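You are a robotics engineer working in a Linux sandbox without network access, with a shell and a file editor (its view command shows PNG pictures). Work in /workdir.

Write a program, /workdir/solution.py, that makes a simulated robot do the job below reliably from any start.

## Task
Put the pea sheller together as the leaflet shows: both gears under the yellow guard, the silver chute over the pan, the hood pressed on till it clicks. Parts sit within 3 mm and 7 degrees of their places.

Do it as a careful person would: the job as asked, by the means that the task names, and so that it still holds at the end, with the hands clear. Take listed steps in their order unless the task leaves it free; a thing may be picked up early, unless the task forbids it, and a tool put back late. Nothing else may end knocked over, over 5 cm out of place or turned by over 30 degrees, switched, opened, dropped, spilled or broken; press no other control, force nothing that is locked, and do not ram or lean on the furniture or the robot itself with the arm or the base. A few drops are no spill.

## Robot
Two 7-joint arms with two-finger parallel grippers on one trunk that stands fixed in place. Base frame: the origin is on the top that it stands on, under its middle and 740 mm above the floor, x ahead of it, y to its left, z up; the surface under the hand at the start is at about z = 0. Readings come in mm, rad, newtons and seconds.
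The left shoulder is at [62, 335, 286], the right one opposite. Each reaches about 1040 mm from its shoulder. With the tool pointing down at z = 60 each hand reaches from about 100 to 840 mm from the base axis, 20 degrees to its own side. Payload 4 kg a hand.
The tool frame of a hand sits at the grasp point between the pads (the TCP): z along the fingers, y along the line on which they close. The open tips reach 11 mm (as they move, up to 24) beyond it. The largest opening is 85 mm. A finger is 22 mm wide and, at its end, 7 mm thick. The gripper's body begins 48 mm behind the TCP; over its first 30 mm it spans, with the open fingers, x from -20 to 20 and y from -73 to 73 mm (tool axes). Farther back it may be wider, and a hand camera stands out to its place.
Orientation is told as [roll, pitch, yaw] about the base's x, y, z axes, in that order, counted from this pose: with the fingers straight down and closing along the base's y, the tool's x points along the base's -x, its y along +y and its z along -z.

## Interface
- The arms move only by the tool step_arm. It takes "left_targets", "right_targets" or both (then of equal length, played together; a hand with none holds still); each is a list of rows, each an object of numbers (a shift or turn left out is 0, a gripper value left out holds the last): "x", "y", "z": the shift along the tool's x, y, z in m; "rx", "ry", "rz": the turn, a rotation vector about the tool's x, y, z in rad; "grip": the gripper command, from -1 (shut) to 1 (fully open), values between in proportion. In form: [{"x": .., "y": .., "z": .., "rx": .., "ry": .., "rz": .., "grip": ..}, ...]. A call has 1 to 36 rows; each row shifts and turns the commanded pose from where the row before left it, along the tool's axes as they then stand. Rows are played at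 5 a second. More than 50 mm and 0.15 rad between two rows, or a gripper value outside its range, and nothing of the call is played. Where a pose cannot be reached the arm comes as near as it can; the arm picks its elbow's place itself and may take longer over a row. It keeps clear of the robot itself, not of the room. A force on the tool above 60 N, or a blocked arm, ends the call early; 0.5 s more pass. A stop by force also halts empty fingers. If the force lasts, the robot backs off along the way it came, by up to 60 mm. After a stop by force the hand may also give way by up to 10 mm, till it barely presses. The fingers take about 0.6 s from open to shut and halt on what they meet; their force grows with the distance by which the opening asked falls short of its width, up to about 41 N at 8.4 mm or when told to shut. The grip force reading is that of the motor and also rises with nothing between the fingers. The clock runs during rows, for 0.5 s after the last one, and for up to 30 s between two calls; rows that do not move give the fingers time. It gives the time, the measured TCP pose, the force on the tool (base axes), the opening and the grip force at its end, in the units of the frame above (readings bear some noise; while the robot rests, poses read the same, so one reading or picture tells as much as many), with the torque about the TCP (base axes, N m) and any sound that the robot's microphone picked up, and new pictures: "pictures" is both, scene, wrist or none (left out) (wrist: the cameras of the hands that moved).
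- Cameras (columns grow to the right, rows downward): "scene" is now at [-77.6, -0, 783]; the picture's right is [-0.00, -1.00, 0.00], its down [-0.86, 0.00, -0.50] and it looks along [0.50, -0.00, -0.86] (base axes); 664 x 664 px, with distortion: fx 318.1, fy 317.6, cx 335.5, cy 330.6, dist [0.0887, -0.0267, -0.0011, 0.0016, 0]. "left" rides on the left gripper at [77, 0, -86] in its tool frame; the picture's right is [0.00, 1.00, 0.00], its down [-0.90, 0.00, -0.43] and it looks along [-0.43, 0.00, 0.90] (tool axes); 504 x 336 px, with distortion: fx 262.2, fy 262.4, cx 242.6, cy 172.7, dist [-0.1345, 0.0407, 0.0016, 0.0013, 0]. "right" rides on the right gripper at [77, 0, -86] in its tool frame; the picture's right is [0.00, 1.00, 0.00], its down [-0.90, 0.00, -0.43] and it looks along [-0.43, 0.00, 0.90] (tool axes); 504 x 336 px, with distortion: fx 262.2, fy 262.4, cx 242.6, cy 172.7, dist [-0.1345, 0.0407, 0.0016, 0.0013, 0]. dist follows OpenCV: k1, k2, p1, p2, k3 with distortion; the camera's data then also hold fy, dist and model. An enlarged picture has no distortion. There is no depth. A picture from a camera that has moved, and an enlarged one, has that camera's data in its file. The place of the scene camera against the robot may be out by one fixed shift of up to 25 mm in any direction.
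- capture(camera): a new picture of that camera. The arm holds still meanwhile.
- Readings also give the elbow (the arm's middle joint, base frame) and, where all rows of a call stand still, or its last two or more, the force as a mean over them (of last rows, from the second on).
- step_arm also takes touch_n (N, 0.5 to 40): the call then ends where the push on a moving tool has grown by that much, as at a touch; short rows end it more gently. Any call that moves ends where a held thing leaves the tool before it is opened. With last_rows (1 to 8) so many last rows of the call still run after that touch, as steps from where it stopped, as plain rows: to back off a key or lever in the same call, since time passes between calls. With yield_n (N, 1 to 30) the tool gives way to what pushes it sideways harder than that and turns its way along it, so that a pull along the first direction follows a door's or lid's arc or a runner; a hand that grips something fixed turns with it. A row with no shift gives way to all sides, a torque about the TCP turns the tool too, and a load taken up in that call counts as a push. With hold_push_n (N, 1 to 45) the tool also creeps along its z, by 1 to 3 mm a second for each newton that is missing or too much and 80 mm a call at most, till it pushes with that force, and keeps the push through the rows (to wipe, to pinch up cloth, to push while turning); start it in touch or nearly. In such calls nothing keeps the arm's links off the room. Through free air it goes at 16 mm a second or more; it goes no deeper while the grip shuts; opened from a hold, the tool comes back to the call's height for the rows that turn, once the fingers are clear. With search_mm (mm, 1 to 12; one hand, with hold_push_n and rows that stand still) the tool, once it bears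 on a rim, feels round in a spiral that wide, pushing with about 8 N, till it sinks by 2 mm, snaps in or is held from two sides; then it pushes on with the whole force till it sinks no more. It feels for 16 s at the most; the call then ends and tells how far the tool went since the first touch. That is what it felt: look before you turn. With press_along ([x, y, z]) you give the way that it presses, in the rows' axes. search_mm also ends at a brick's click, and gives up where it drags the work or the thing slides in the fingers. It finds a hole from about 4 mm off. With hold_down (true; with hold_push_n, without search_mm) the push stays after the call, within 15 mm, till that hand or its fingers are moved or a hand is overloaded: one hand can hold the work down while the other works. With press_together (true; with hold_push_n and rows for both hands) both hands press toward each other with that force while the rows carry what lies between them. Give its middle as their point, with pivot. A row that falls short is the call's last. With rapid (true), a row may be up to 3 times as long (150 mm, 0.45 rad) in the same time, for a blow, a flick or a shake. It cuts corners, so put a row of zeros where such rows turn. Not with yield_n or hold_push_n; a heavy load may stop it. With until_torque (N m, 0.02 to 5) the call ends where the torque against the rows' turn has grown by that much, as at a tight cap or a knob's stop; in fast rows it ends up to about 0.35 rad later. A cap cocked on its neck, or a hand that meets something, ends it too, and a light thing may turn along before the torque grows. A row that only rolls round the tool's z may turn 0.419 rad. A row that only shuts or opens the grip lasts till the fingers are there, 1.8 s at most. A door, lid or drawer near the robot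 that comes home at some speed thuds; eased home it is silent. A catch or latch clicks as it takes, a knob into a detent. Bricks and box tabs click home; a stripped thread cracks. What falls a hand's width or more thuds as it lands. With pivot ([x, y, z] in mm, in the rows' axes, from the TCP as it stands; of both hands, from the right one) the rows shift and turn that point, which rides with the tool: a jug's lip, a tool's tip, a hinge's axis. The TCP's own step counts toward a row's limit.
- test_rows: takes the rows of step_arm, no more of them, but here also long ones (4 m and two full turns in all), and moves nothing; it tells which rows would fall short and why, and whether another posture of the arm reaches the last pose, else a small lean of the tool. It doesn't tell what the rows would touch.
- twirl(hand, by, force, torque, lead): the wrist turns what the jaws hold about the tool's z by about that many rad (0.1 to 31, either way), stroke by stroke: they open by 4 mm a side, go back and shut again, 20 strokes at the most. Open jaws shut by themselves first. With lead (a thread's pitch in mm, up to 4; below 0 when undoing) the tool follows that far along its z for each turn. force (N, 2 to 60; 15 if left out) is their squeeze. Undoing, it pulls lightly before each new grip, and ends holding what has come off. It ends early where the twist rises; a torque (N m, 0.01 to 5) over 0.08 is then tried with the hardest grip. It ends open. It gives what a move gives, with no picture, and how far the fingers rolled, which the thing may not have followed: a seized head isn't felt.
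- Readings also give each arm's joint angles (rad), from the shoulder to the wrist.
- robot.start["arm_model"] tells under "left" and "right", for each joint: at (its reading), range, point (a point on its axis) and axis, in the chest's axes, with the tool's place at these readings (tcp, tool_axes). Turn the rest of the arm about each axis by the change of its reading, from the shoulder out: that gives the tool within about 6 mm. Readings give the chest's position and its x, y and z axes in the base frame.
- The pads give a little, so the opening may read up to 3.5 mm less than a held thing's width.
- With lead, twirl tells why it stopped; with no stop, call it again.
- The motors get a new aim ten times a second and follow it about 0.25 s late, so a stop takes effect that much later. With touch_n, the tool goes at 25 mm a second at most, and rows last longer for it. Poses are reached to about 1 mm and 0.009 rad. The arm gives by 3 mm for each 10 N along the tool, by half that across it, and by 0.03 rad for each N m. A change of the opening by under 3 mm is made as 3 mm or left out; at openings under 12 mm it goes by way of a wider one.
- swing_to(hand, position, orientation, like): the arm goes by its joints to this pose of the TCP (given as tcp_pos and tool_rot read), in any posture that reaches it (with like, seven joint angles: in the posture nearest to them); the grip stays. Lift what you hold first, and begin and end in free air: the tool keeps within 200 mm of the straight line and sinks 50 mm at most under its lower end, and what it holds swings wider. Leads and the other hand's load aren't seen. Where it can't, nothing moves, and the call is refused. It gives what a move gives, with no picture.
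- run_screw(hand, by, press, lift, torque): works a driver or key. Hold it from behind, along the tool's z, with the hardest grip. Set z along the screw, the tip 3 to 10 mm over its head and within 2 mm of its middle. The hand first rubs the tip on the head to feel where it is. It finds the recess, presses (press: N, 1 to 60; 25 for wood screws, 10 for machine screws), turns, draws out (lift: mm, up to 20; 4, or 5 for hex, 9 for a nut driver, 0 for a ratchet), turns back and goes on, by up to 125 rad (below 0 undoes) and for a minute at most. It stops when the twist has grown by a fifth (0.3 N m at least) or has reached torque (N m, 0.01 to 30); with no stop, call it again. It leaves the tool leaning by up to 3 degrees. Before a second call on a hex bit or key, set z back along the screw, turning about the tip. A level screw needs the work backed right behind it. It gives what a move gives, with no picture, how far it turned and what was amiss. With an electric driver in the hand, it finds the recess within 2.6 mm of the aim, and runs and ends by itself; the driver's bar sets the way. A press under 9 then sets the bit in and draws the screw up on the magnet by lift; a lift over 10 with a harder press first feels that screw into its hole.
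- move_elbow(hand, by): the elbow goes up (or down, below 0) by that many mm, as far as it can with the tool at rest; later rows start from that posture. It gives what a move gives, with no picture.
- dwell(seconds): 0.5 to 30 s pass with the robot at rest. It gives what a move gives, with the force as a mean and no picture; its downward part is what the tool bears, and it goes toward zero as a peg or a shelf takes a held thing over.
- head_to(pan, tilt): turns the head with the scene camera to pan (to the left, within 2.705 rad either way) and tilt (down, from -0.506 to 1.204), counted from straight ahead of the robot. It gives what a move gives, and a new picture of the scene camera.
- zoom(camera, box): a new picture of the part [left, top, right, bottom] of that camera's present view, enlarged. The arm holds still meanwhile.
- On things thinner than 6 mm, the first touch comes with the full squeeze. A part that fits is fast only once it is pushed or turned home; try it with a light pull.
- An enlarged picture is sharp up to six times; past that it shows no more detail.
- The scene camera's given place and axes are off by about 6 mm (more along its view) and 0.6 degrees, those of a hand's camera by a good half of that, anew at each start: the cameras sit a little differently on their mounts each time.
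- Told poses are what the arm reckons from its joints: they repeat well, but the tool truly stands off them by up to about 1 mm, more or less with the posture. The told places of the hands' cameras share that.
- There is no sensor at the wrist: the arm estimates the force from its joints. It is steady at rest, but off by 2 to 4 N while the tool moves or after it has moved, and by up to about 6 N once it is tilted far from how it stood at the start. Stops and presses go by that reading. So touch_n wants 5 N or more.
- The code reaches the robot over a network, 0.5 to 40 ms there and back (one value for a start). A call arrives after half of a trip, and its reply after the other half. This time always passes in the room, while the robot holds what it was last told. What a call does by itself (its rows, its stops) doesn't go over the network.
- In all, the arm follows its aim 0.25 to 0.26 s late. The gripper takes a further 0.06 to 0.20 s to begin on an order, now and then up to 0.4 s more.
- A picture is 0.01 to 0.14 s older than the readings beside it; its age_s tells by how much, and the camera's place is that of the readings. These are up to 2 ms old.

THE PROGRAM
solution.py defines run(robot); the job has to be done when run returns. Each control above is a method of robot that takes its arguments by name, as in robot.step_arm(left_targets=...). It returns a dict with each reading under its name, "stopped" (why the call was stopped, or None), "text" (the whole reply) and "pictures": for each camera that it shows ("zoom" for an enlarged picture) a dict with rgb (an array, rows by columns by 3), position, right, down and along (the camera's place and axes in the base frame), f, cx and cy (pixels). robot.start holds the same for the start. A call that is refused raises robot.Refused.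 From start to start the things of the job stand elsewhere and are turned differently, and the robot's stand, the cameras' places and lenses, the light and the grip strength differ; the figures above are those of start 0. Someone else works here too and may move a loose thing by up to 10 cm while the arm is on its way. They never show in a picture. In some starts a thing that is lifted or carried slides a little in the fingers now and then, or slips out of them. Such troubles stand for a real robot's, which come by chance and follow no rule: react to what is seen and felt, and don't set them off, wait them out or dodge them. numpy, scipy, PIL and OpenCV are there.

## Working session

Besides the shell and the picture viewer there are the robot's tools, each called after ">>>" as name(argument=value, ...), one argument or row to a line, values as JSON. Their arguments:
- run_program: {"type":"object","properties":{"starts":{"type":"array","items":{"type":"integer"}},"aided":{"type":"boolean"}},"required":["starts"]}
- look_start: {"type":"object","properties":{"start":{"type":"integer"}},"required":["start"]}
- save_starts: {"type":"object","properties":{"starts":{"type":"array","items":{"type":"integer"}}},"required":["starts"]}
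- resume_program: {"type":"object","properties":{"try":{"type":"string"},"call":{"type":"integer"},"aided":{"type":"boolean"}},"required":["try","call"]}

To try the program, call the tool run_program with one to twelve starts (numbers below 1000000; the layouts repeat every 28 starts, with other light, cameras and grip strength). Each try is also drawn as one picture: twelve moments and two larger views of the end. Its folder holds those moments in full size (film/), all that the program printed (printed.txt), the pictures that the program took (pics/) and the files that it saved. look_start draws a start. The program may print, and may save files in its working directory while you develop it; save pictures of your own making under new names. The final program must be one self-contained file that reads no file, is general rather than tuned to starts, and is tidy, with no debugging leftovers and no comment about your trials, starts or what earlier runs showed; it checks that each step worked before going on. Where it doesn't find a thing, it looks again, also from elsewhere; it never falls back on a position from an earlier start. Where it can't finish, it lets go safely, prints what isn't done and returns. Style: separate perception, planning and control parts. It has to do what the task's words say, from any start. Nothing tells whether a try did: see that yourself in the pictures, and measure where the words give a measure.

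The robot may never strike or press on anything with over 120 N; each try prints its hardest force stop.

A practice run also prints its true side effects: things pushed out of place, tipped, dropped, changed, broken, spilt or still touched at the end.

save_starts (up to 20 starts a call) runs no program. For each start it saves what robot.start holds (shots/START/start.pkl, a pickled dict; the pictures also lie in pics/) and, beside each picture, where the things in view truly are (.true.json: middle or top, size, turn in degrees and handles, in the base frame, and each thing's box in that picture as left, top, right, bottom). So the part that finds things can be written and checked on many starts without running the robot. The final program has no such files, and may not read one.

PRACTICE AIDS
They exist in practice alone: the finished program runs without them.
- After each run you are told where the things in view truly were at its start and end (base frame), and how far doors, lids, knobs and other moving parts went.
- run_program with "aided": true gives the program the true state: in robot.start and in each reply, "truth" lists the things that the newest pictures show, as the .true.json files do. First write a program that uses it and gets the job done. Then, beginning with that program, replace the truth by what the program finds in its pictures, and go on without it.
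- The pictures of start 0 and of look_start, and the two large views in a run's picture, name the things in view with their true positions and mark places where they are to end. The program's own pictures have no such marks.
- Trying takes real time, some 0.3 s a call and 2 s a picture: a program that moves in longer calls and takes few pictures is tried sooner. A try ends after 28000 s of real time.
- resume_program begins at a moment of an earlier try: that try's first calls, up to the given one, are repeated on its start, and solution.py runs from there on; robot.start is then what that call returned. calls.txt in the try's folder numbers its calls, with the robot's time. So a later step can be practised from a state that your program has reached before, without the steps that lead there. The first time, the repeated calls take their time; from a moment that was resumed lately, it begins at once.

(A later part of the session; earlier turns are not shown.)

```bash
cd /workdir/runs; for s in 0 1 2 3 5 8 13 14 16 18 19 21; do grep -h ' calibrate' 011_start$s/log.txt | sed "s/.*calibrate/$s/"; done; grep -h 'refine frame' 011_start21/log.txt | cut -c1-90 | tr '\n' '|' | sed 's/ \+/ /g;s/refine frame//g'; echo;  sed -n '/==== 9/,/==== 10/p' 011_start21/log.txt | grep -E 'feel|held|refine|pick' | cut -c1-170
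```

```text
0 2 views 0.80 frame [490.1  -29.57  -0.04] [ 0.03  0.   -0.19] cam [-2.78  1.69 -5.62] [ 0.22 -0.13  0.02]
0 2 views 0.78 frame [490.5  -30.04  -0.02] [ 0.03  0.03 -0.17] cam [-3.19  3.77  4.48] [ 0.09 -0.04  0.26]
1 3 views 0.79 frame [389.29 -29.72  -0.01] [-0.02  0.06 -0.01] cam [-2.43 -2.95  5.35] [0.32 0.11 0.14]
1 4 views 0.75 frame [388.75 -29.98   0.36] [ 0.    0.1  -0.03] cam [ 1.06  0.45 -6.72] [ 0.05 -0.14  0.09]
2 4 views 0.77 frame [440.1  -30.     0.27] [-0.07 -0.    0.18] cam [-0.26  0.71 -4.57] [ 0.06  0.02 -0.08]
2 4 views 0.76 frame [439.47 -30.17   0.7 ] [-0.06 -0.    0.15] cam [-2.41 -5.25 -3.72] [-0.12  0.04 -0.04]
3 2 views 0.77 frame [489.7  -29.05  -0.01] [0.04 0.06 0.35] cam [-0.31 -2.45 -2.93] [-0.01  0.18  0.06]
3 2 views 0.76 frame [489.79 -28.75  -0.01] [0.08 0.1  0.29] cam [-3.95  0.05  0.48] [-0.02  0.32 -0.24]
5 3 views 0.75 frame [489.54 -29.87  -0.15] [ 0.01  0.02 -0.23] cam [ 1.8  -0.29 -5.01] [-0.04  0.05 -0.1 ]
5 3 views 0.79 frame [490.04 -29.89   0.15] [ 0.04  0.01 -0.18] cam [-0.42 -2.78  7.82] [0.34 0.03 0.09]
8 3 views 0.78 frame [489.57 -29.63  -0.09] [ 0.09  0.06 -0.16] cam [ 1.2   2.53 -3.79] [-0.27  0.03  0.03]
8 3 views 0.77 frame [489.1  -28.72   0.02] [ 0.17  0.16 -0.1 ] cam [ 2.71 -0.74  4.49] [0.1  0.1  0.11]
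13 4 views 0.76 frame [440.21 -29.91   0.21] [ 0.02 -0.05  0.02] cam [ 0.73 -0.36  1.89] [0.1  0.16 0.19]
13 4 views 0.76 frame [441.06 -30.12   0.33] [ 0.04 -0.05  0.02] cam [ 2.47  1.03 -2.81] [ 0.24  0.17 -0.11]
14 3 views 0.79 frame [490.96 -30.76   0.28] [-0.05 -0.08 -0.4 ] cam [1.76 1.21 3.09] [ 0.09 -0.55  0.11]
14 2 views 0.79 frame [490.72 -30.54   0.3 ] [-0.04 -0.02 -0.35] cam [-1.61 -0.76  0.59] [0.25 0.08 0.07]
16 3 views 0.78 frame [490.   -30.96  -0.3 ] [-0.07  0.02  0.26] cam [ 5.6   3.43 -1.47] [-0.22  0.54  0.1 ]
16 3 views 0.74 frame [491.27 -29.47  -0.12] [ 0.06 -0.08  0.19] cam [-0.95 -3.23 -2.4 ] [ 0.21 -0.09 -0.25]
18 2 views 0.75 frame [489.94 -29.02   0.01] [0.04 0.03 0.12] cam [ 1.27 -2.66  1.  ] [ 0.28  0.11 -0.03]
18 2 views 0.80 frame [489.98 -29.07  -0.05] [0.07 0.03 0.15] cam [ 3.41  0.29 -8.76] [-0.24 -0.11  0.04]
19 2 views 0.79 frame [489.95 -29.9   -0.02] [-0.01 -0.01 -0.2 ] cam [ 1.9  -0.5  -3.67] [-0.21 -0.02 -0.07]
19 2 views 0.81 frame [489.21 -30.05  -0.03] [-0.03  0.04 -0.13] cam [ 1.8  -0.8   0.16] [0.   0.2  0.57]
21 3 views 0.77 frame [490.79 -29.97   0.08] [-0.15 -0.03  0.31] cam [ 3.09 -0.96  3.75] [ 0.02 -0.21 -0.32]
21 3 views 0.77 frame [488.94 -29.41   0.32] [-0.05 -0.    0.27] cam [1.87 0.93 2.06] [ 0.02  0.35 -0.37]
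 115.5 #63  0.46 [0.1 0.09 0.65] [0.04 0.01 0.01]| 120.0 #67  0.48 [0.18 0.07 0.68] [-0.01 -0.01 -0.05]| 147.2 #86  0.81 [-1.92 0.68 0.56] [0.06 0.04 0.07]| 170.6 #103  0.32 [ 0.4 -0.19 0.12] [0.04 0. 0.02]| 194.5 #120  0.70 [-1.09 0.06 0.05] [0.02 0. 0.01]| 216.1 #137  0.78 [-1.9 0.52 0.36] [0.05 0.07 0.07]| 236.4 #154  0.27 [ 0.51 -0.11 0.08] [ 0.03 0.02 -0.01]| 264.7 #173  0.68 [-0.02 -0.25 -0.14] [-0.01 -0.03 -0.01]| 284.4 #190  0.79 [0.19 0.51 0.24] [-0.01 0.01 0.07]| 332.0 #226  0.79 [-1.8 0.29 0.42] [0.03 0.03 0.04]| 355.3 #243  0.49 [-1.21 -0.01 0.17] [ 0.02 -0.01 0.05]| 356.6 #246  0.11 [-0.07 0.28 0.06] [-0. 0. 0.03]| 364.4 #250  0.38 [-1.47 -0.14 0.11] [-0.01 0.01 0.07]| 372.4 #254  0.38 [-1.37 0.13 0.1 ] [-0.02 -0.01 0.09]| 381.1 #258  0.11 [-0.21 0.08 -0.04] [0.01 0.01 0.03]| 417.5 #278  0.42 [-0. -0.42 0.12] [ 0.02 0. -0.02]| 446.6 #296  0.51 [-1.61 0.67 0.18] [ 0.07 -0.02 -0.02]| 540.3 #354  0.61 [ 0.42 -0.16 0.17] [-0.01 -0.02 -0.01]|
 342.4 #236 pick right hull chute final=True pinch 0 lean 0 skew 0.0 open 78
 345.9 #238    feel True off [-0.01 -0.06 -0.33] F [ 0.7 -0.6  2. ]
 348.3 #240    pick width 56.1/56 q [ 0.21  0.52 -0.29  2.29  0.38  0.39  0.52]
 355.3 #243    locate_held hull chute 0.88 shown 0.94 at [490.27  23.4  177.28] err [-0.73  0.4   0.28] yaw 0.6 tilt 4.5/4 slid [-0.97  0.43  0.88] [-0.03 -4.5  -0.32]
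 355.3 #243    refine frame 0.49 [-1.21 -0.01  0.17] [ 0.02 -0.01  0.05]
 356.6 #246    locate_held hull chute 0.84 shown 0.96 at [489.06  24.76 178.77] err [-0.94  0.76 -0.23] yaw 0.3 tilt 0.3/1 slid [-0.14  0.66 -0.03] [-0.16 -0.07 -0.03]
 356.6 #246    refine frame 0.11 [-0.07  0.28  0.06] [-0.    0.    0.03]
 362.3 #248    feel False off [ 1.48  0.53 15.78] F [0.5 0.6 0.2]
 364.4 #250    locate_held hull chute 0.85 shown 0.94 at [492.16  24.12 178.94] err [-0.84  0.12 -0.06] yaw 0.2 tilt 1.8/2 slid [ 0.53 -0.44 -0.14] [ 0.41  1.34 -0.  ]
 364.4 #250    refine frame 0.38 [-1.47 -0.14  0.11] [-0.01  0.01  0.07]
 370.3 #252    feel False off [-1.06  0.29 14.83] F [0.4 1.8 0. ]
 372.4 #254    locate_held hull chute 0.83 shown 0.93 at [486.68  24.12 179.59] err [-1.32  0.12  0.59] yaw 0.4 tilt 2.3/3 slid [ 0.2   0.22 -0.07] [-0.68  1.76 -0.03]
 372.4 #254    refine frame 0.38 [-1.37  0.13  0.1 ] [-0.02 -0.01  0.09]
 379.0 #256    feel False off [ 1.4   0.16 15.59] F [ 0.9 -0.3  1.9]
 381.1 #258    locate_held hull chute 0.85 shown 0.96 at [491.25  24.1  178.64] err [-0.75  0.1   0.64] yaw 0.4 tilt 1.3/2 slid [ 0.27  0.01 -0.37] [0.43 0.99 0.04]
 381.1 #258    refine frame 0.11 [-0.21  0.08 -0.04] [0.01 0.01 0.03]
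 387.4 #260    feel True off [-0.49 -0.26  1.26] F [0.2 1.9 6.3]
```

```bash
cd /workdir && wc -l src/*.py && cat src/00_head.py src/10_geometry.py src/20_kit.py
```

```text
   17 src/00_head.py
  254 src/10_geometry.py
  242 src/20_kit.py
  424 src/30_perception.py
  434 src/40_planning.py
  182 src/50_control.py
  388 src/60_job.py
 1941 total
"""Put the pea sheller together as its leaflet shows.

The file has five parts: geometry, the kit's drawings, perception, planning and control.
Lengths are in mm, angles in rad, and poses are 4 x 4 matrices.
"""
import contextlib
import functools
import itertools
from dataclasses import dataclass, field

import cv2
import numpy as np
from numpy.lib.stride_tricks import sliding_window_view
from scipy.optimize import least_squares
from scipy.spatial import ConvexHull
from scipy.spatial.transform import Rotation


# =============================================================================================
# Geometry
# =============================================================================================

X, Y, Z = np.eye(3)


def turn(rotvec):
    """Rotation matrix of a rotation vector."""
    return cv2.Rodrigues(np.array(rotvec, float))[0]


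def rotvec_of(rotation):
    return Rotation.from_matrix(rotation[:3, :3]).as_rotvec()


def rotation_between(a, b):
    """The least rotation that takes the unit vector a to b."""
    axis = np.cross(a, b)
    if np.linalg.norm(axis) < 1e-6:
        axis = np.cross(a, Y if abs(a[1]) < .9 else Z)
    return turn(unit(axis) * np.arccos(np.clip(a @ b, -1, 1)))


def pose(position=(0, 0, 0), rotation=np.eye(3)):
    result = np.eye(4)
    result[:3, :3], result[:3, 3] = rotation, position
    return result


def planar(x, y, yaw, z=0.0):
    return pose((x, y, z), turn(Z * yaw))


def nudge(six):
    """Pose from a shift and a rotation vector."""
    return pose(six[:3], turn(six[3:6]))


def inverse(a):
    return pose(-a[:3, :3].T @ a[:3, 3], a[:3, :3].T)


def apply(a, points):
    return np.asarray(points, float) @ a[:3, :3].T + a[:3, 3]


def shifted(a, shift):
    return pose(a[:3, 3] + shift, a[:3, :3])


def yaw_of(a):
    return np.arctan2(a[1, 0], a[0, 0])


def angle_between(a, b):
    return np.arccos(np.clip((np.sum(a[:3, :3] * b[:3, :3]) - 1) / 2, -1, 1))


def gap_between(a, b):
    return np.linalg.norm(a[:3, 3] - b[:3, 3])


def part_way(start, goal, share):
    """The pose that lies that share of the way from one pose to another."""
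    rotation = start[:3, :3] @ turn(rotvec_of(inverse(start) @ goal) * share)
    return pose(start[:3, 3] + (goal - start)[:3, 3] * share, rotation)


def unit(v):
    return v / np.maximum(np.linalg.norm(v, axis=-1, keepdims=True), 1e-9)


def thinned(items, most):
    """Up to so many of the items, evenly spread."""
    return items if len(items) <= most else items[np.linspace(0, len(items) - 1, most).astype(int)]


class Prism:
    """A convex outline drawn out from lo to hi along a coordinate axis."""

    def __init__(self, axis, outline, lo, hi, smooth=False, paint=None):
        outline = np.array(outline, float)
        n = len(outline)
        self.smooth, self.paint = smooth, paint
        self.verts = np.vstack([np.insert(outline, axis, end, axis=1) for end in sorted((lo, hi))])
        along = np.eye(3)[axis]
        sides = unit(np.cross(np.roll(self.verts[:n], -1, axis=0) - self.verts[:n], along))
        sides *= np.sign(np.sum(sides * (self.verts[:n] - self.verts.mean(0)), axis=1))[:, None]
        self.normals = np.vstack([sides, -along, along])
        self.offsets = np.max(self.verts @ self.normals.T, axis=0)
        self.edges = [edge for i in range(n) for edge in (
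            (i, (i + 1) % n, i, n), (n + i, n + (i + 1) % n, i, n + 1), (i, n + i, (i - 1) % n, i))]
        self.centre = (self.verts.min(0) + self.verts.max(0)) / 2
        self.radius = np.linalg.norm(self.verts - self.centre, axis=1).max()

    def distance(self, points):
        """Lower bound of each point's distance from the prism; below zero inside it."""
        return np.max(points @ self.normals.T - self.offsets, axis=1)

    def hides(self, points, eye, grow):
        """Which points the prism, grown by that much, hides from the eye; none if it is the eye's own housing."""
        hidden = np.zeros(len(points), bool)
        rays = points - eye
        nearest = np.clip(rays @ (self.centre - eye) / np.sum(rays * rays, axis=1), 0, 1)
        close = np.linalg.norm(eye + rays * nearest[:, None] - self.centre, axis=1) < self.radius + 2 * abs(grow)
        if close.any() and self.distance(eye[None]) > grow:
            rate = rays[close] @ self.normals.T
            rate[np.abs(rate) < 1e-9] = 1e-9
            crossing = (self.offsets + grow - self.normals @ eye) / rate
            enter = np.where(rate < 0, crossing, 0).max(axis=1)
            leave = np.where(rate > 0, crossing, 1).min(axis=1)
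            hidden[close] = enter < leave
        return hidden


def box(x, y, z, paint=None):
    return Prism(2, [(x[0], y[0]), (x[1], y[0]), (x[1], y[1]), (x[0], y[1])], *z, paint=paint)


def rod(radius, lo, hi, at=(0, 0), axis=0, paint=None):
    angles = np.arange(32) * np.pi / 16
    outline = np.c_[np.cos(angles), np.sin(angles)] * radius + at
    return Prism(axis, outline, lo, hi, smooth=True, paint=paint)


def flipped(outline, first=1, second=1):
    return np.array(outline, float) * (first, second)


class Shape:
    """A union of prisms, with sample points along its edges and over its faces.
    It has the colour 'paint' where its prisms have none of their own, and no telling colour within 'shade'."""

    def __init__(self, prisms, step, paint=None, shade=None):
        self.prisms, self.step, self.paint, self.shade = prisms, step, paint, shade
        self.verts = np.vstack([p.verts for p in prisms])
        self.lo, self.hi = self.verts.min(0), self.verts.max(0)
        self.centre = (self.lo + self.hi) / 2
        self.radius = np.linalg.norm(self.verts - self.centre, axis=1).max()
        self._sample_edges(step)
        self._sample_faces(2 * step)

    def _sample_edges(self, step):
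        rows, first = [], 0
        for prism in self.prisms:
            for a, b, left, right in prism.edges:
                count = max(1, int(round(np.linalg.norm(prism.verts[a] - prism.verts[b]) / step)))
                rows += [(first + a, first + b, (k + .5) / count, *prism.normals[left], *prism.normals[right])
                         for k in range(count)]
            first += len(prism.verts)
        rows = np.array(rows)
        a, b = self.verts[rows[:, 0].astype(int)], self.verts[rows[:, 1].astype(int)]
        points, left, right = a + (b - a) * rows[:, 2:3], rows[:, 3:6], rows[:, 6:9]
        cosine = np.sum(left * right, axis=1, keepdims=True)
        bare = [self.distance(points + .12 * one - .12 * unit(other - one * cosine)) > 0
                for one, other in ((left, right), (right, left))]
        hollow = self.distance(points + .12 * (left + right)) < 0
        covered = [self.distance(points + .12 * one + .12 * unit(other - one * cosine)) < 0
                   for one, other in ((left, right), (right, left))]
        real = (bare[0] & bare[1]) | (bare[0] & covered[0] & hollow) | (bare[1] & covered[1] & hollow)
        self.points, self.tangents = points[real], unit(b - a)[real]
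        self.left, self.right = left[real], right[real]
        self.inner = ~(bare[0] & bare[1])[real]
        self.sharp = cosine[real, 0] < .9

    def _sample_faces(self, step):
        points, normals, paints = [], [], []
        for prism in self.prisms:
            lo, hi = prism.verts.min(0), prism.verts.max(0)
            ticks = [np.linspace(a, b, 2 * max(1, round((b - a) / step)) + 1)[1::2] for a, b in zip(lo, hi)]
            for axis, sign in itertools.product(range(3), (-1, 1)):
                start = np.stack(np.meshgrid(*[[(lo, hi)[sign > 0][i] + sign] if i == axis else ticks[i]
                                               for i in range(3)]), axis=-1).reshape(-1, 3)
                facing = sign * prism.normals[:, axis]
                travel = np.where(facing > 1e-6, (start @ prism.normals.T - prism.offsets)
                                  / np.maximum(facing, 1e-6), -np.inf)
                hit = start - sign * np.eye(3)[axis] * travel.max(axis=1)[:, None]
                face = prism.normals[travel.argmax(axis=1)]
                keep = ((prism.distance(hit) < 1e-6) & (np.abs(face[:, axis]) > .7)
                        & (self.distance(hit + .1 * face) > 0))
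                points.append(hit[keep])
                normals.append(face[keep])
                paints += [prism.paint or self.paint] * keep.sum()
        self.skin, self.skin_normals = np.vstack(points), np.vstack(normals)
        if self.shade:
            paints = ['shade' if dark else paint for dark, paint in zip(self.shade.distance(self.skin) < 0, paints)]
        self.paints = {name: np.array([paint == name for paint in paints]) for name in dict.fromkeys(paints)}
        painted = self.skin[self.paints[self.paint]]
        self.middle = (painted.min(0) + painted.max(0)) / 2

    def distance(self, points):
        return np.min([prism.distance(points) for prism in self.prisms], axis=0)

    def hides(self, points, eye, grow=-.06):
        hidden = np.zeros(len(points), bool)
        for prism in self.prisms:
            hidden[~hidden] = prism.hides(points[~hidden], eye, grow)
        return hidden

    def edges_seen(self, eye, most):
        """Up to so many points on edges that show from the eye, and the edges' directions."""
        rays = eye - self.points
        left, right = np.sum(rays * self.left, axis=1), np.sum(rays * self.right, axis=1)
        border = (left * right < 0) & ~self.inner
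        crease = self.sharp & np.where(self.inner, np.maximum(left, right) > 0, np.minimum(left, right) > 0)
        index = thinned(np.flatnonzero(border | crease), most)
        index = index[~self.hides(self.points[index], eye)]
        return self.points[index], self.tangents[index]

    def skin_seen(self, eye, most):
        """Up to so many points of each colour that show from the eye, and their colours."""
        facing = np.sum(unit(eye - self.skin) * self.skin_normals, axis=1) > .2
        groups = [thinned(self.skin[facing & painted], most) for painted in self.paints.values()]
        points, paints = np.vstack(groups), np.repeat(list(self.paints), [len(group) for group in groups])
        shown = ~self.hides(points, eye)
        return points[shown], paints[shown]


@dataclass(eq=False)
class Body:
    """A shape at a pose; blur is how far its true outline may stand out."""
    shape: Shape
    pose: np.ndarray
    blur: float = .4

    @property
    def centre(self):
        return apply(self.pose, self.shape.centre)

    @property
    def bounds(self):
        """The lowest and the highest corner of a box round it."""
        half = np.abs(self.pose[:3, :3]) @ (self.shape.hi - self.shape.centre)
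        return self.centre - half, self.centre + half

    def near(self, lo, hi):
        """Whether it may reach into the box between these corners."""
        least, most = self.bounds
        return (least < hi).all() and (most > lo).all()

    def hides(self, points, eye, grow):
        back = inverse(self.pose)
        return self.shape.hides(apply(back, points), apply(back, eye), grow)

    def clearance(self, points, radii=0.0):
        """The least distance of these points, or balls, from the body."""
        local = apply(inverse(self.pose), points)
        rough = np.max(np.maximum(self.shape.lo - local, local - self.shape.hi), axis=1) - radii
        close = rough < 30
        if not close.any():
            return 30.0
        return np.min(self.shape.distance(local[close]) - np.broadcast_to(radii, len(points))[close])


# =============================================================================================
# The kit: drawings of the parts and of the hand, and the leaflet's steps
# =============================================================================================
# The frame's x runs from the gears to the crank and its y away from the pan; its origin is on
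# the table between the cheeks. Each part is drawn as it sits in the frame.

SIDES = (-1, 1)
BOARD_TOP = 17.8
POST_TOP = 147.0
HALF_TURN = planar(0, 0, np.pi)


def rim(x, y, z, wall, chamfer, paint=None):
    """Four walls round the floor x by y, chamfered inside at the top."""
    def section(at, side):
        return [(at, z[0]), (at + side * wall, z[0]), (at + side * wall, z[1]),
                (at + side * chamfer, z[1]), (at, z[1] - 1.2 * chamfer)]
    return ([Prism(1, section(at, side), y[0] - wall, y[1] + wall, paint=paint) for at, side in zip(x, SIDES)]
            + [Prism(0, section(at, side), x[0] - wall, x[1] + wall, paint=paint) for at, side in zip(y, SIDES)])


def draw_frame():
    prisms = [box((-114, 114), (-124.2, 73.8), (0, 17.3)),
              *rim((-29.3, 29.3), (-112.6, -23.9), (17.3, 24), 3.75, 1.1),
              box((-88.8, -52), (-27, 27), (63.7, 72), 'shade'),
              *rim((-84, -59.3), (-21.4, 21.4), (72, 80), 2.95, 1.25, 'shade')]
    post = [(11.1, 85.6), (21.9, 85.6), (21.9, 146.7), (13.5, 146.7), (11.1, 142.6)]
    pocket = [(29.1, 85.6), (37, 85.6), (37, 105.6), (31, 105.6), (29.1, 102.7)]
    stop = [(52, 79.4), (55.9, 79.4), (55.9, 101.5), (52.6, 101.5), (52, 100)]
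    for s in SIDES:
        prisms.append(Prism(0, [(-46, 17.3), (46, 17.3), (37, 85.6), (-37, 85.6)], s * 40.1, s * 52, paint='shade'))
        for t in SIDES:
            prisms += [Prism(0, flipped(post, t), s * 40.1, s * 52, paint='shade'),
                       Prism(0, flipped(pocket, t), s * 40.1, s * 52, paint='shade'),
                       Prism(1, flipped(stop, s), t * 21.9, t * 35.9, paint='shade')]
    return Shape(prisms, 2.5, 'wood')


def draw_block(paint, height, groove_above, groove_below):
    cheek = [(9.54, 0), (10.64, 1.26), (10.64, height - 1.26), (9.54, height)]
    cheek += [(5.98, height), (4.45, height - 1.63)] if groove_above else [(4.45, height)]
    cheek += [(4.45, 1.63), (5.98, 0)] if groove_below else [(4.45, 0)]
    flange = [(6.48, 1.93), (7.7, 0), (9.44, 0), (9.44, height), (7.7, height), (6.48, height - 1.93)]
    return Shape([box((-9.44, 9.44), (-4.45, 4.45), (4.46 * groove_below, height - 4.46 * groove_above))]
                 + [Prism(0, flipped(cheek, s), -9.44, 9.44) for s in SIDES]
                 + [Prism(1, flipped(flange, t), s * 9.54, s * 14.33) for s in SIDES for t in SIDES], 1, paint)


def draw_chute(paint, bar, floor, wall):
    return Shape([box((-51.4, 51.4), bar, (0, 17.6)), Prism(0, floor, -25.1, 25.1)]
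                 + [Prism(0, wall, s * 25.1, s * 28) for s in SIDES], 2, paint)


def draw_roller(crank):
    prisms = [rod(13, -34, 34), rod(12, -76.3, -66.9, paint='silver'),
              rod(4, -66.9, 67.5 if crank else 59.2, paint='silver')]
    if crank:
        prisms += [box((67.5, 72.3), (-6, 6), (-60, 6.4), 'green'), rod(8.8, 73, 106, (0, -53.4), paint='wood')]
    return Shape(prisms, 2, 'red')


def draw_pan():
    def octagon(x, y, cut):
        half = [(-x, y - cut), (cut - x, y), (x - cut, y), (x, y - cut)]
        return np.vstack([half, flipped(half, -1, -1)])
    outer, inner = octagon(28.5, 43.6, 3), octagon(26.85, 41.95, 2)
    walls = [Prism(2, [outer[k - 1], outer[k], inner[k], inner[k - 1]], 1, 33.9) for k in range(8)]
    return Shape([Prism(2, inner, 0, 1.6), *walls], 2, 'white')


def draw_guard():
    return Shape([box((-11.85, 11.85), (-20.85, 20.85), (72, 74.7)), box((-11.85, -9.15), (-20.85, 20.85), (0, 72))]
                 + [box((-9.15, 11.85), (s * 18.15, s * 20.85), (0, 72)) for s in SIDES],
                 1.5, 'yellow', shade=box((-10, 11), (-19, 19), (-1, 73)))


def draw_hood():
    skirt = [(23.55, 0), (25.7, 0), (25.7, 11), (22.2, 11), (22.2, 3)]
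    tab = [(36, 1), (38.2, 1), (39.56, 4), (39.56, 11), (36, 11)]
    return Shape([box((-58.2, 58.2), (-25.8, 25.8), (11, 15.7)), box((-20, 20), (-5.05, 5.05), (15.7, 30.7))]
                 + [Prism(0, flipped(skirt, s), -57.2, 57.2) for s in SIDES]
                 + [Prism(1, flipped(tab, s), t * 15.2, t * 21.5) for s in SIDES for t in SIDES], 2, 'green')


def draw_rest():
    return Shape([box((-60, 60), (-24, 24), (0, 8))]
                 + [box((s * 42, s * 50), (-12, 12), (8, 27)) for s in SIDES], 2.5, 'wood')


def draw_leaflet():
    return Shape([Prism(0, [(-96.5, 0), (54.5, 261.5), (56, 260.5), (-95, 0)], -210, 210),
                  box((-210, 210), (-95, 96.5), (0, 1.5)),
                  Prism(0, [(96.5, 1.5), (-20, 1.5), (-20, 128), (22, 201)], -70, 70)], 8, 'white')


@dataclass(eq=False)
class Pinch:
    """A way to hold a part between the pads."""
    point: tuple            # the middle between the pads
    axis: np.ndarray        # the line on which they close
    width: float
    depth: float            # how far the tips reach below the point
    skews: tuple = (0,)     # turns against the part that the closing jaws undo
    cost: float = 0.0


@dataclass(eq=False)
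class Kind:
    name: str
    shape: Shape
    count: int = 1
    pinches: tuple = ()
    twins: tuple = (np.eye(4),)     # turns that leave it looking the same
    downs: tuple = ()               # the directions in its own axes that can point down, the usual one first
    squeeze: float = 9.0            # how much narrower than the part the jaws are set

    def __post_init__(self):
        self.downs = self.downs or self._stable_downs()

    def _stable_downs(self):
        hull, middle = ConvexHull(self.shape.verts), self.shape.skin.mean(0)
        downs = [-Z]
        for *normal, offset in hull.equations:
            normal = np.array(normal)
            if any(normal @ twin[:3, :3] @ down > .99 for down in downs for twin in self.twins):
                continue
            flat = rotation_between(normal, Z)[:2]
            foot = ConvexHull(self.shape.verts[np.abs(self.shape.verts @ normal + offset) < .2] @ flat.T)
            if np.max(foot.equations @ np.r_[flat @ middle, 1]) < -2:
                downs.append(normal)
        return tuple(downs)

    def resting(self, down, x, y, yaw, floor=0.0):
        """Its pose when it lies that side down with its middle over x, y."""
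        rotation = turn(Z * yaw) @ rotation_between(down, -Z)
        middle = rotation @ self.shape.middle
        return pose((x - middle[0], y - middle[1], floor + np.max(self.shape.verts @ down)), rotation)

    def readiness(self, down):
        """1 for a side down from which it can go into the frame as it lies, and less the more it has to be turned."""
        return 1.0 if self is CRANK else max(-twin[2, :3] @ down for twin in self.twins)

    def down_of(self, at):
        """The nearest of its resting directions to a pose, and the twin of the pose that lies so."""
        return max(((down, at @ twin) for down in self.downs for twin in self.twins),
                   key=lambda pair: -pair[1][2, :3] @ pair[0])


def block_kind(name, paint, height, groove_above, groove_below, depth):
    middle = (0, 0, height / 2)
    twins = [np.eye(4), HALF_TURN]
    if groove_above and groove_below:
        twins += [twin @ pose((0, 0, height), turn(X * np.pi)) for twin in twins]
    pinches = (Pinch(middle, X, 18.9, depth), Pinch(middle, X, 18.9, 7, cost=.3), Pinch(middle, Y, 28.7, 7, cost=1.5))
    return Kind(name, draw_block(paint, height, groove_above, groove_below), 2, pinches, tuple(twins))


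SKEWS = (0, -.2, .2, -.4, .4)
QUARTER_ROLLS = tuple(pose(rotation=turn(X * k * np.pi / 2)) for k in range(4))

FRAME = Kind('frame', draw_frame(), downs=(-Z,))
LEAFLET = Kind('leaflet', draw_leaflet(), downs=(-Z,))
REST = Kind('roller rest', draw_rest(), twins=(np.eye(4), HALF_TURN), downs=(-Z,))
PAN = Kind('pea pan', draw_pan(), 1, (Pinch((0, 0, 22), X, 57, 8),), (np.eye(4), HALF_TURN), squeeze=5)
BRONZE = block_kind('bronze bearing', 'yellow', 14, True, False, 3.8)
NYLON = block_kind('nylon bearing', 'white', 27, True, True, -1.5)
PRESSURE = block_kind('pressure block', 'black', 19.9, False, True, .5)
CRANK = Kind('crank roller', draw_roller(True), 1,
             (Pinch((0, 0, 0), Z, 26, 8, SKEWS[:3]),), downs=(unit(-Y - .075 * Z), unit(Y - .075 * Z)))
PLAIN = Kind('plain roller', draw_roller(False), 1,
             (Pinch((-8, 0, 0), Y, 26, 8, SKEWS), Pinch((-20, 0, 0), Y, 26, 8, cost=.5),
              Pinch((10, 0, 0), Y, 26, 8, cost=.5)), QUARTER_ROLLS, downs=(-Z,))
HULL = Kind('hull chute',
            draw_chute('red', (-31.45, -25.6), [(-31.45, 20.4), (-31.45, 17.6), (31.5, 0), (31.5, 3.2)],
                       [(-25.4, 0), (-25.4, 35.5), (31.5, 14.4), (31.5, 0)]),
            1, (Pinch((0, 0, 14), X, 56, 7),))
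FEED = Kind('feed chute',
            draw_chute('silver', (25.25, 31.2), [(31.2, 20.7), (31.2, 17.6), (-31.5, 28.8), (-31.5, 31.7)],
                       [(25.2, 0), (25.2, 35.7), (-31.5, 45.6), (-31.5, 30.8), (-16.7, 0)]),
            1, (Pinch((0, 0, 23), X, 56, 7),))
GUARD = Kind('gear guard', draw_guard(), 1,
             (Pinch((0, 0, 58), Y, 41.7, 7), Pinch((0, 0, 64), X, 23.7, 9, cost=2)), squeeze=6)
HOOD = Kind('hood', draw_hood(), 1,
            (Pinch((0, 0, 23), Y, 10.1, 4.8, SKEWS), Pinch((0, 0, 23), X, 40, 4.8, cost=1.5),
             Pinch((0, 0, 8), Y, 51.5, 5, cost=2.5)), (np.eye(4), HALF_TURN), squeeze=12)
PARTS = (HOOD, CRANK, HULL, PLAIN, GUARD, BRONZE, PAN, FEED, NYLON, PRESSURE)


@dataclass(eq=False)
class Step:
    """One part to set into the frame, straight down."""
    kind: Kind
    seat: tuple             # where its origin ends, in the frame's axes
    mouth: float            # the height of its origin when it is just clear of all that it passes
    drop: float = 0.0       # how far above its seat it is let go, where the fingers can't follow it down
    lean: float = .3        # how far from upright the hand may be that sets it
    turns: tuple = ()       # the ways round that it may sit, if they aren't its twins

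    def __post_init__(self):
        self.turns = self.turns or self.kind.twins


STEPS = (
    Step(PAN, (0, -68.3, BOARD_TOP), 26, lean=1.),
    *(Step(BRONZE, (46 * s, 0, 86), POST_TOP) for s in SIDES),
    Step(CRANK, (0, 0, 99.5), POST_TOP + 4, turns=QUARTER_ROLLS[1::2]),
    *(Step(NYLON, (46 * s, 0, 100), POST_TOP) for s in SIDES),
    Step(PLAIN, (0, 0, 126.5), POST_TOP + 4),
    *(Step(PRESSURE, (46 * s, 0, 127), POST_TOP, drop=5) for s in SIDES),
    Step(HULL, (0, 54, 86), POST_TOP),
    Step(FEED, (0, -53.8, 86), POST_TOP),
    Step(GUARD, (-71.7, 0, 72), 140),
    Step(HOOD, (0, 0, 136), POST_TOP, lean=1.25),
)


def tip_reach(width):
    """How far the fingertips reach past the TCP at an opening."""
    return min(24.0, np.sqrt(57.15 ** 2 - (width / 2 - 4.9) ** 2) - 32.04) if width > 10 else 24.0


@functools.cache
def draw_hand(width):
    """The gripper with its camera, in the tool's axes, at an opening in whole mm."""
    tip, half = tip_reach(width), width / 2
    knuckle = 61 + width / 7
    prisms = [box((-20, 20), (-24, 24), (-60, -48)), box((-30, 30), (-42, 42), (-85, -60)),
              rod(46, -185, -85, axis=2), box((-57, -37), (-16, 16), (-122, -85)),
              box((40, 100), (-15, 15), (-120, -82)), box((35, 82), (-45, 45), (-178, -130))]
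    finger = [(half, tip), (half + 6.5, tip), (half + 13, tip - 8), (half + 14, tip - 37), (half, tip - 37)]
    links = [(half + 3, tip - 37), (half + 24, tip - 37), (half + 30, tip - 45), (knuckle, -62), (knuckle, -76),
             (20, -76), (8, -55)]
    for s in SIDES:
        corners = flipped(links, s)
        prisms += [Prism(0, flipped(finger, s), -11, 11), Prism(0, corners[ConvexHull(corners).vertices], -20, 20)]
    return Shape(prisms, 5)


HEAD_POST = Shape([rod(52, 0, 45, axis=2), box((-38, 38), (-30, 30), (45, 92)), box((-95, 78), (-26, 26), (90, 114)),
                   Prism(1, [(-20, 112), (18, 112), (-108, 690), (-142, 690)], -18, 18)], 12)
```

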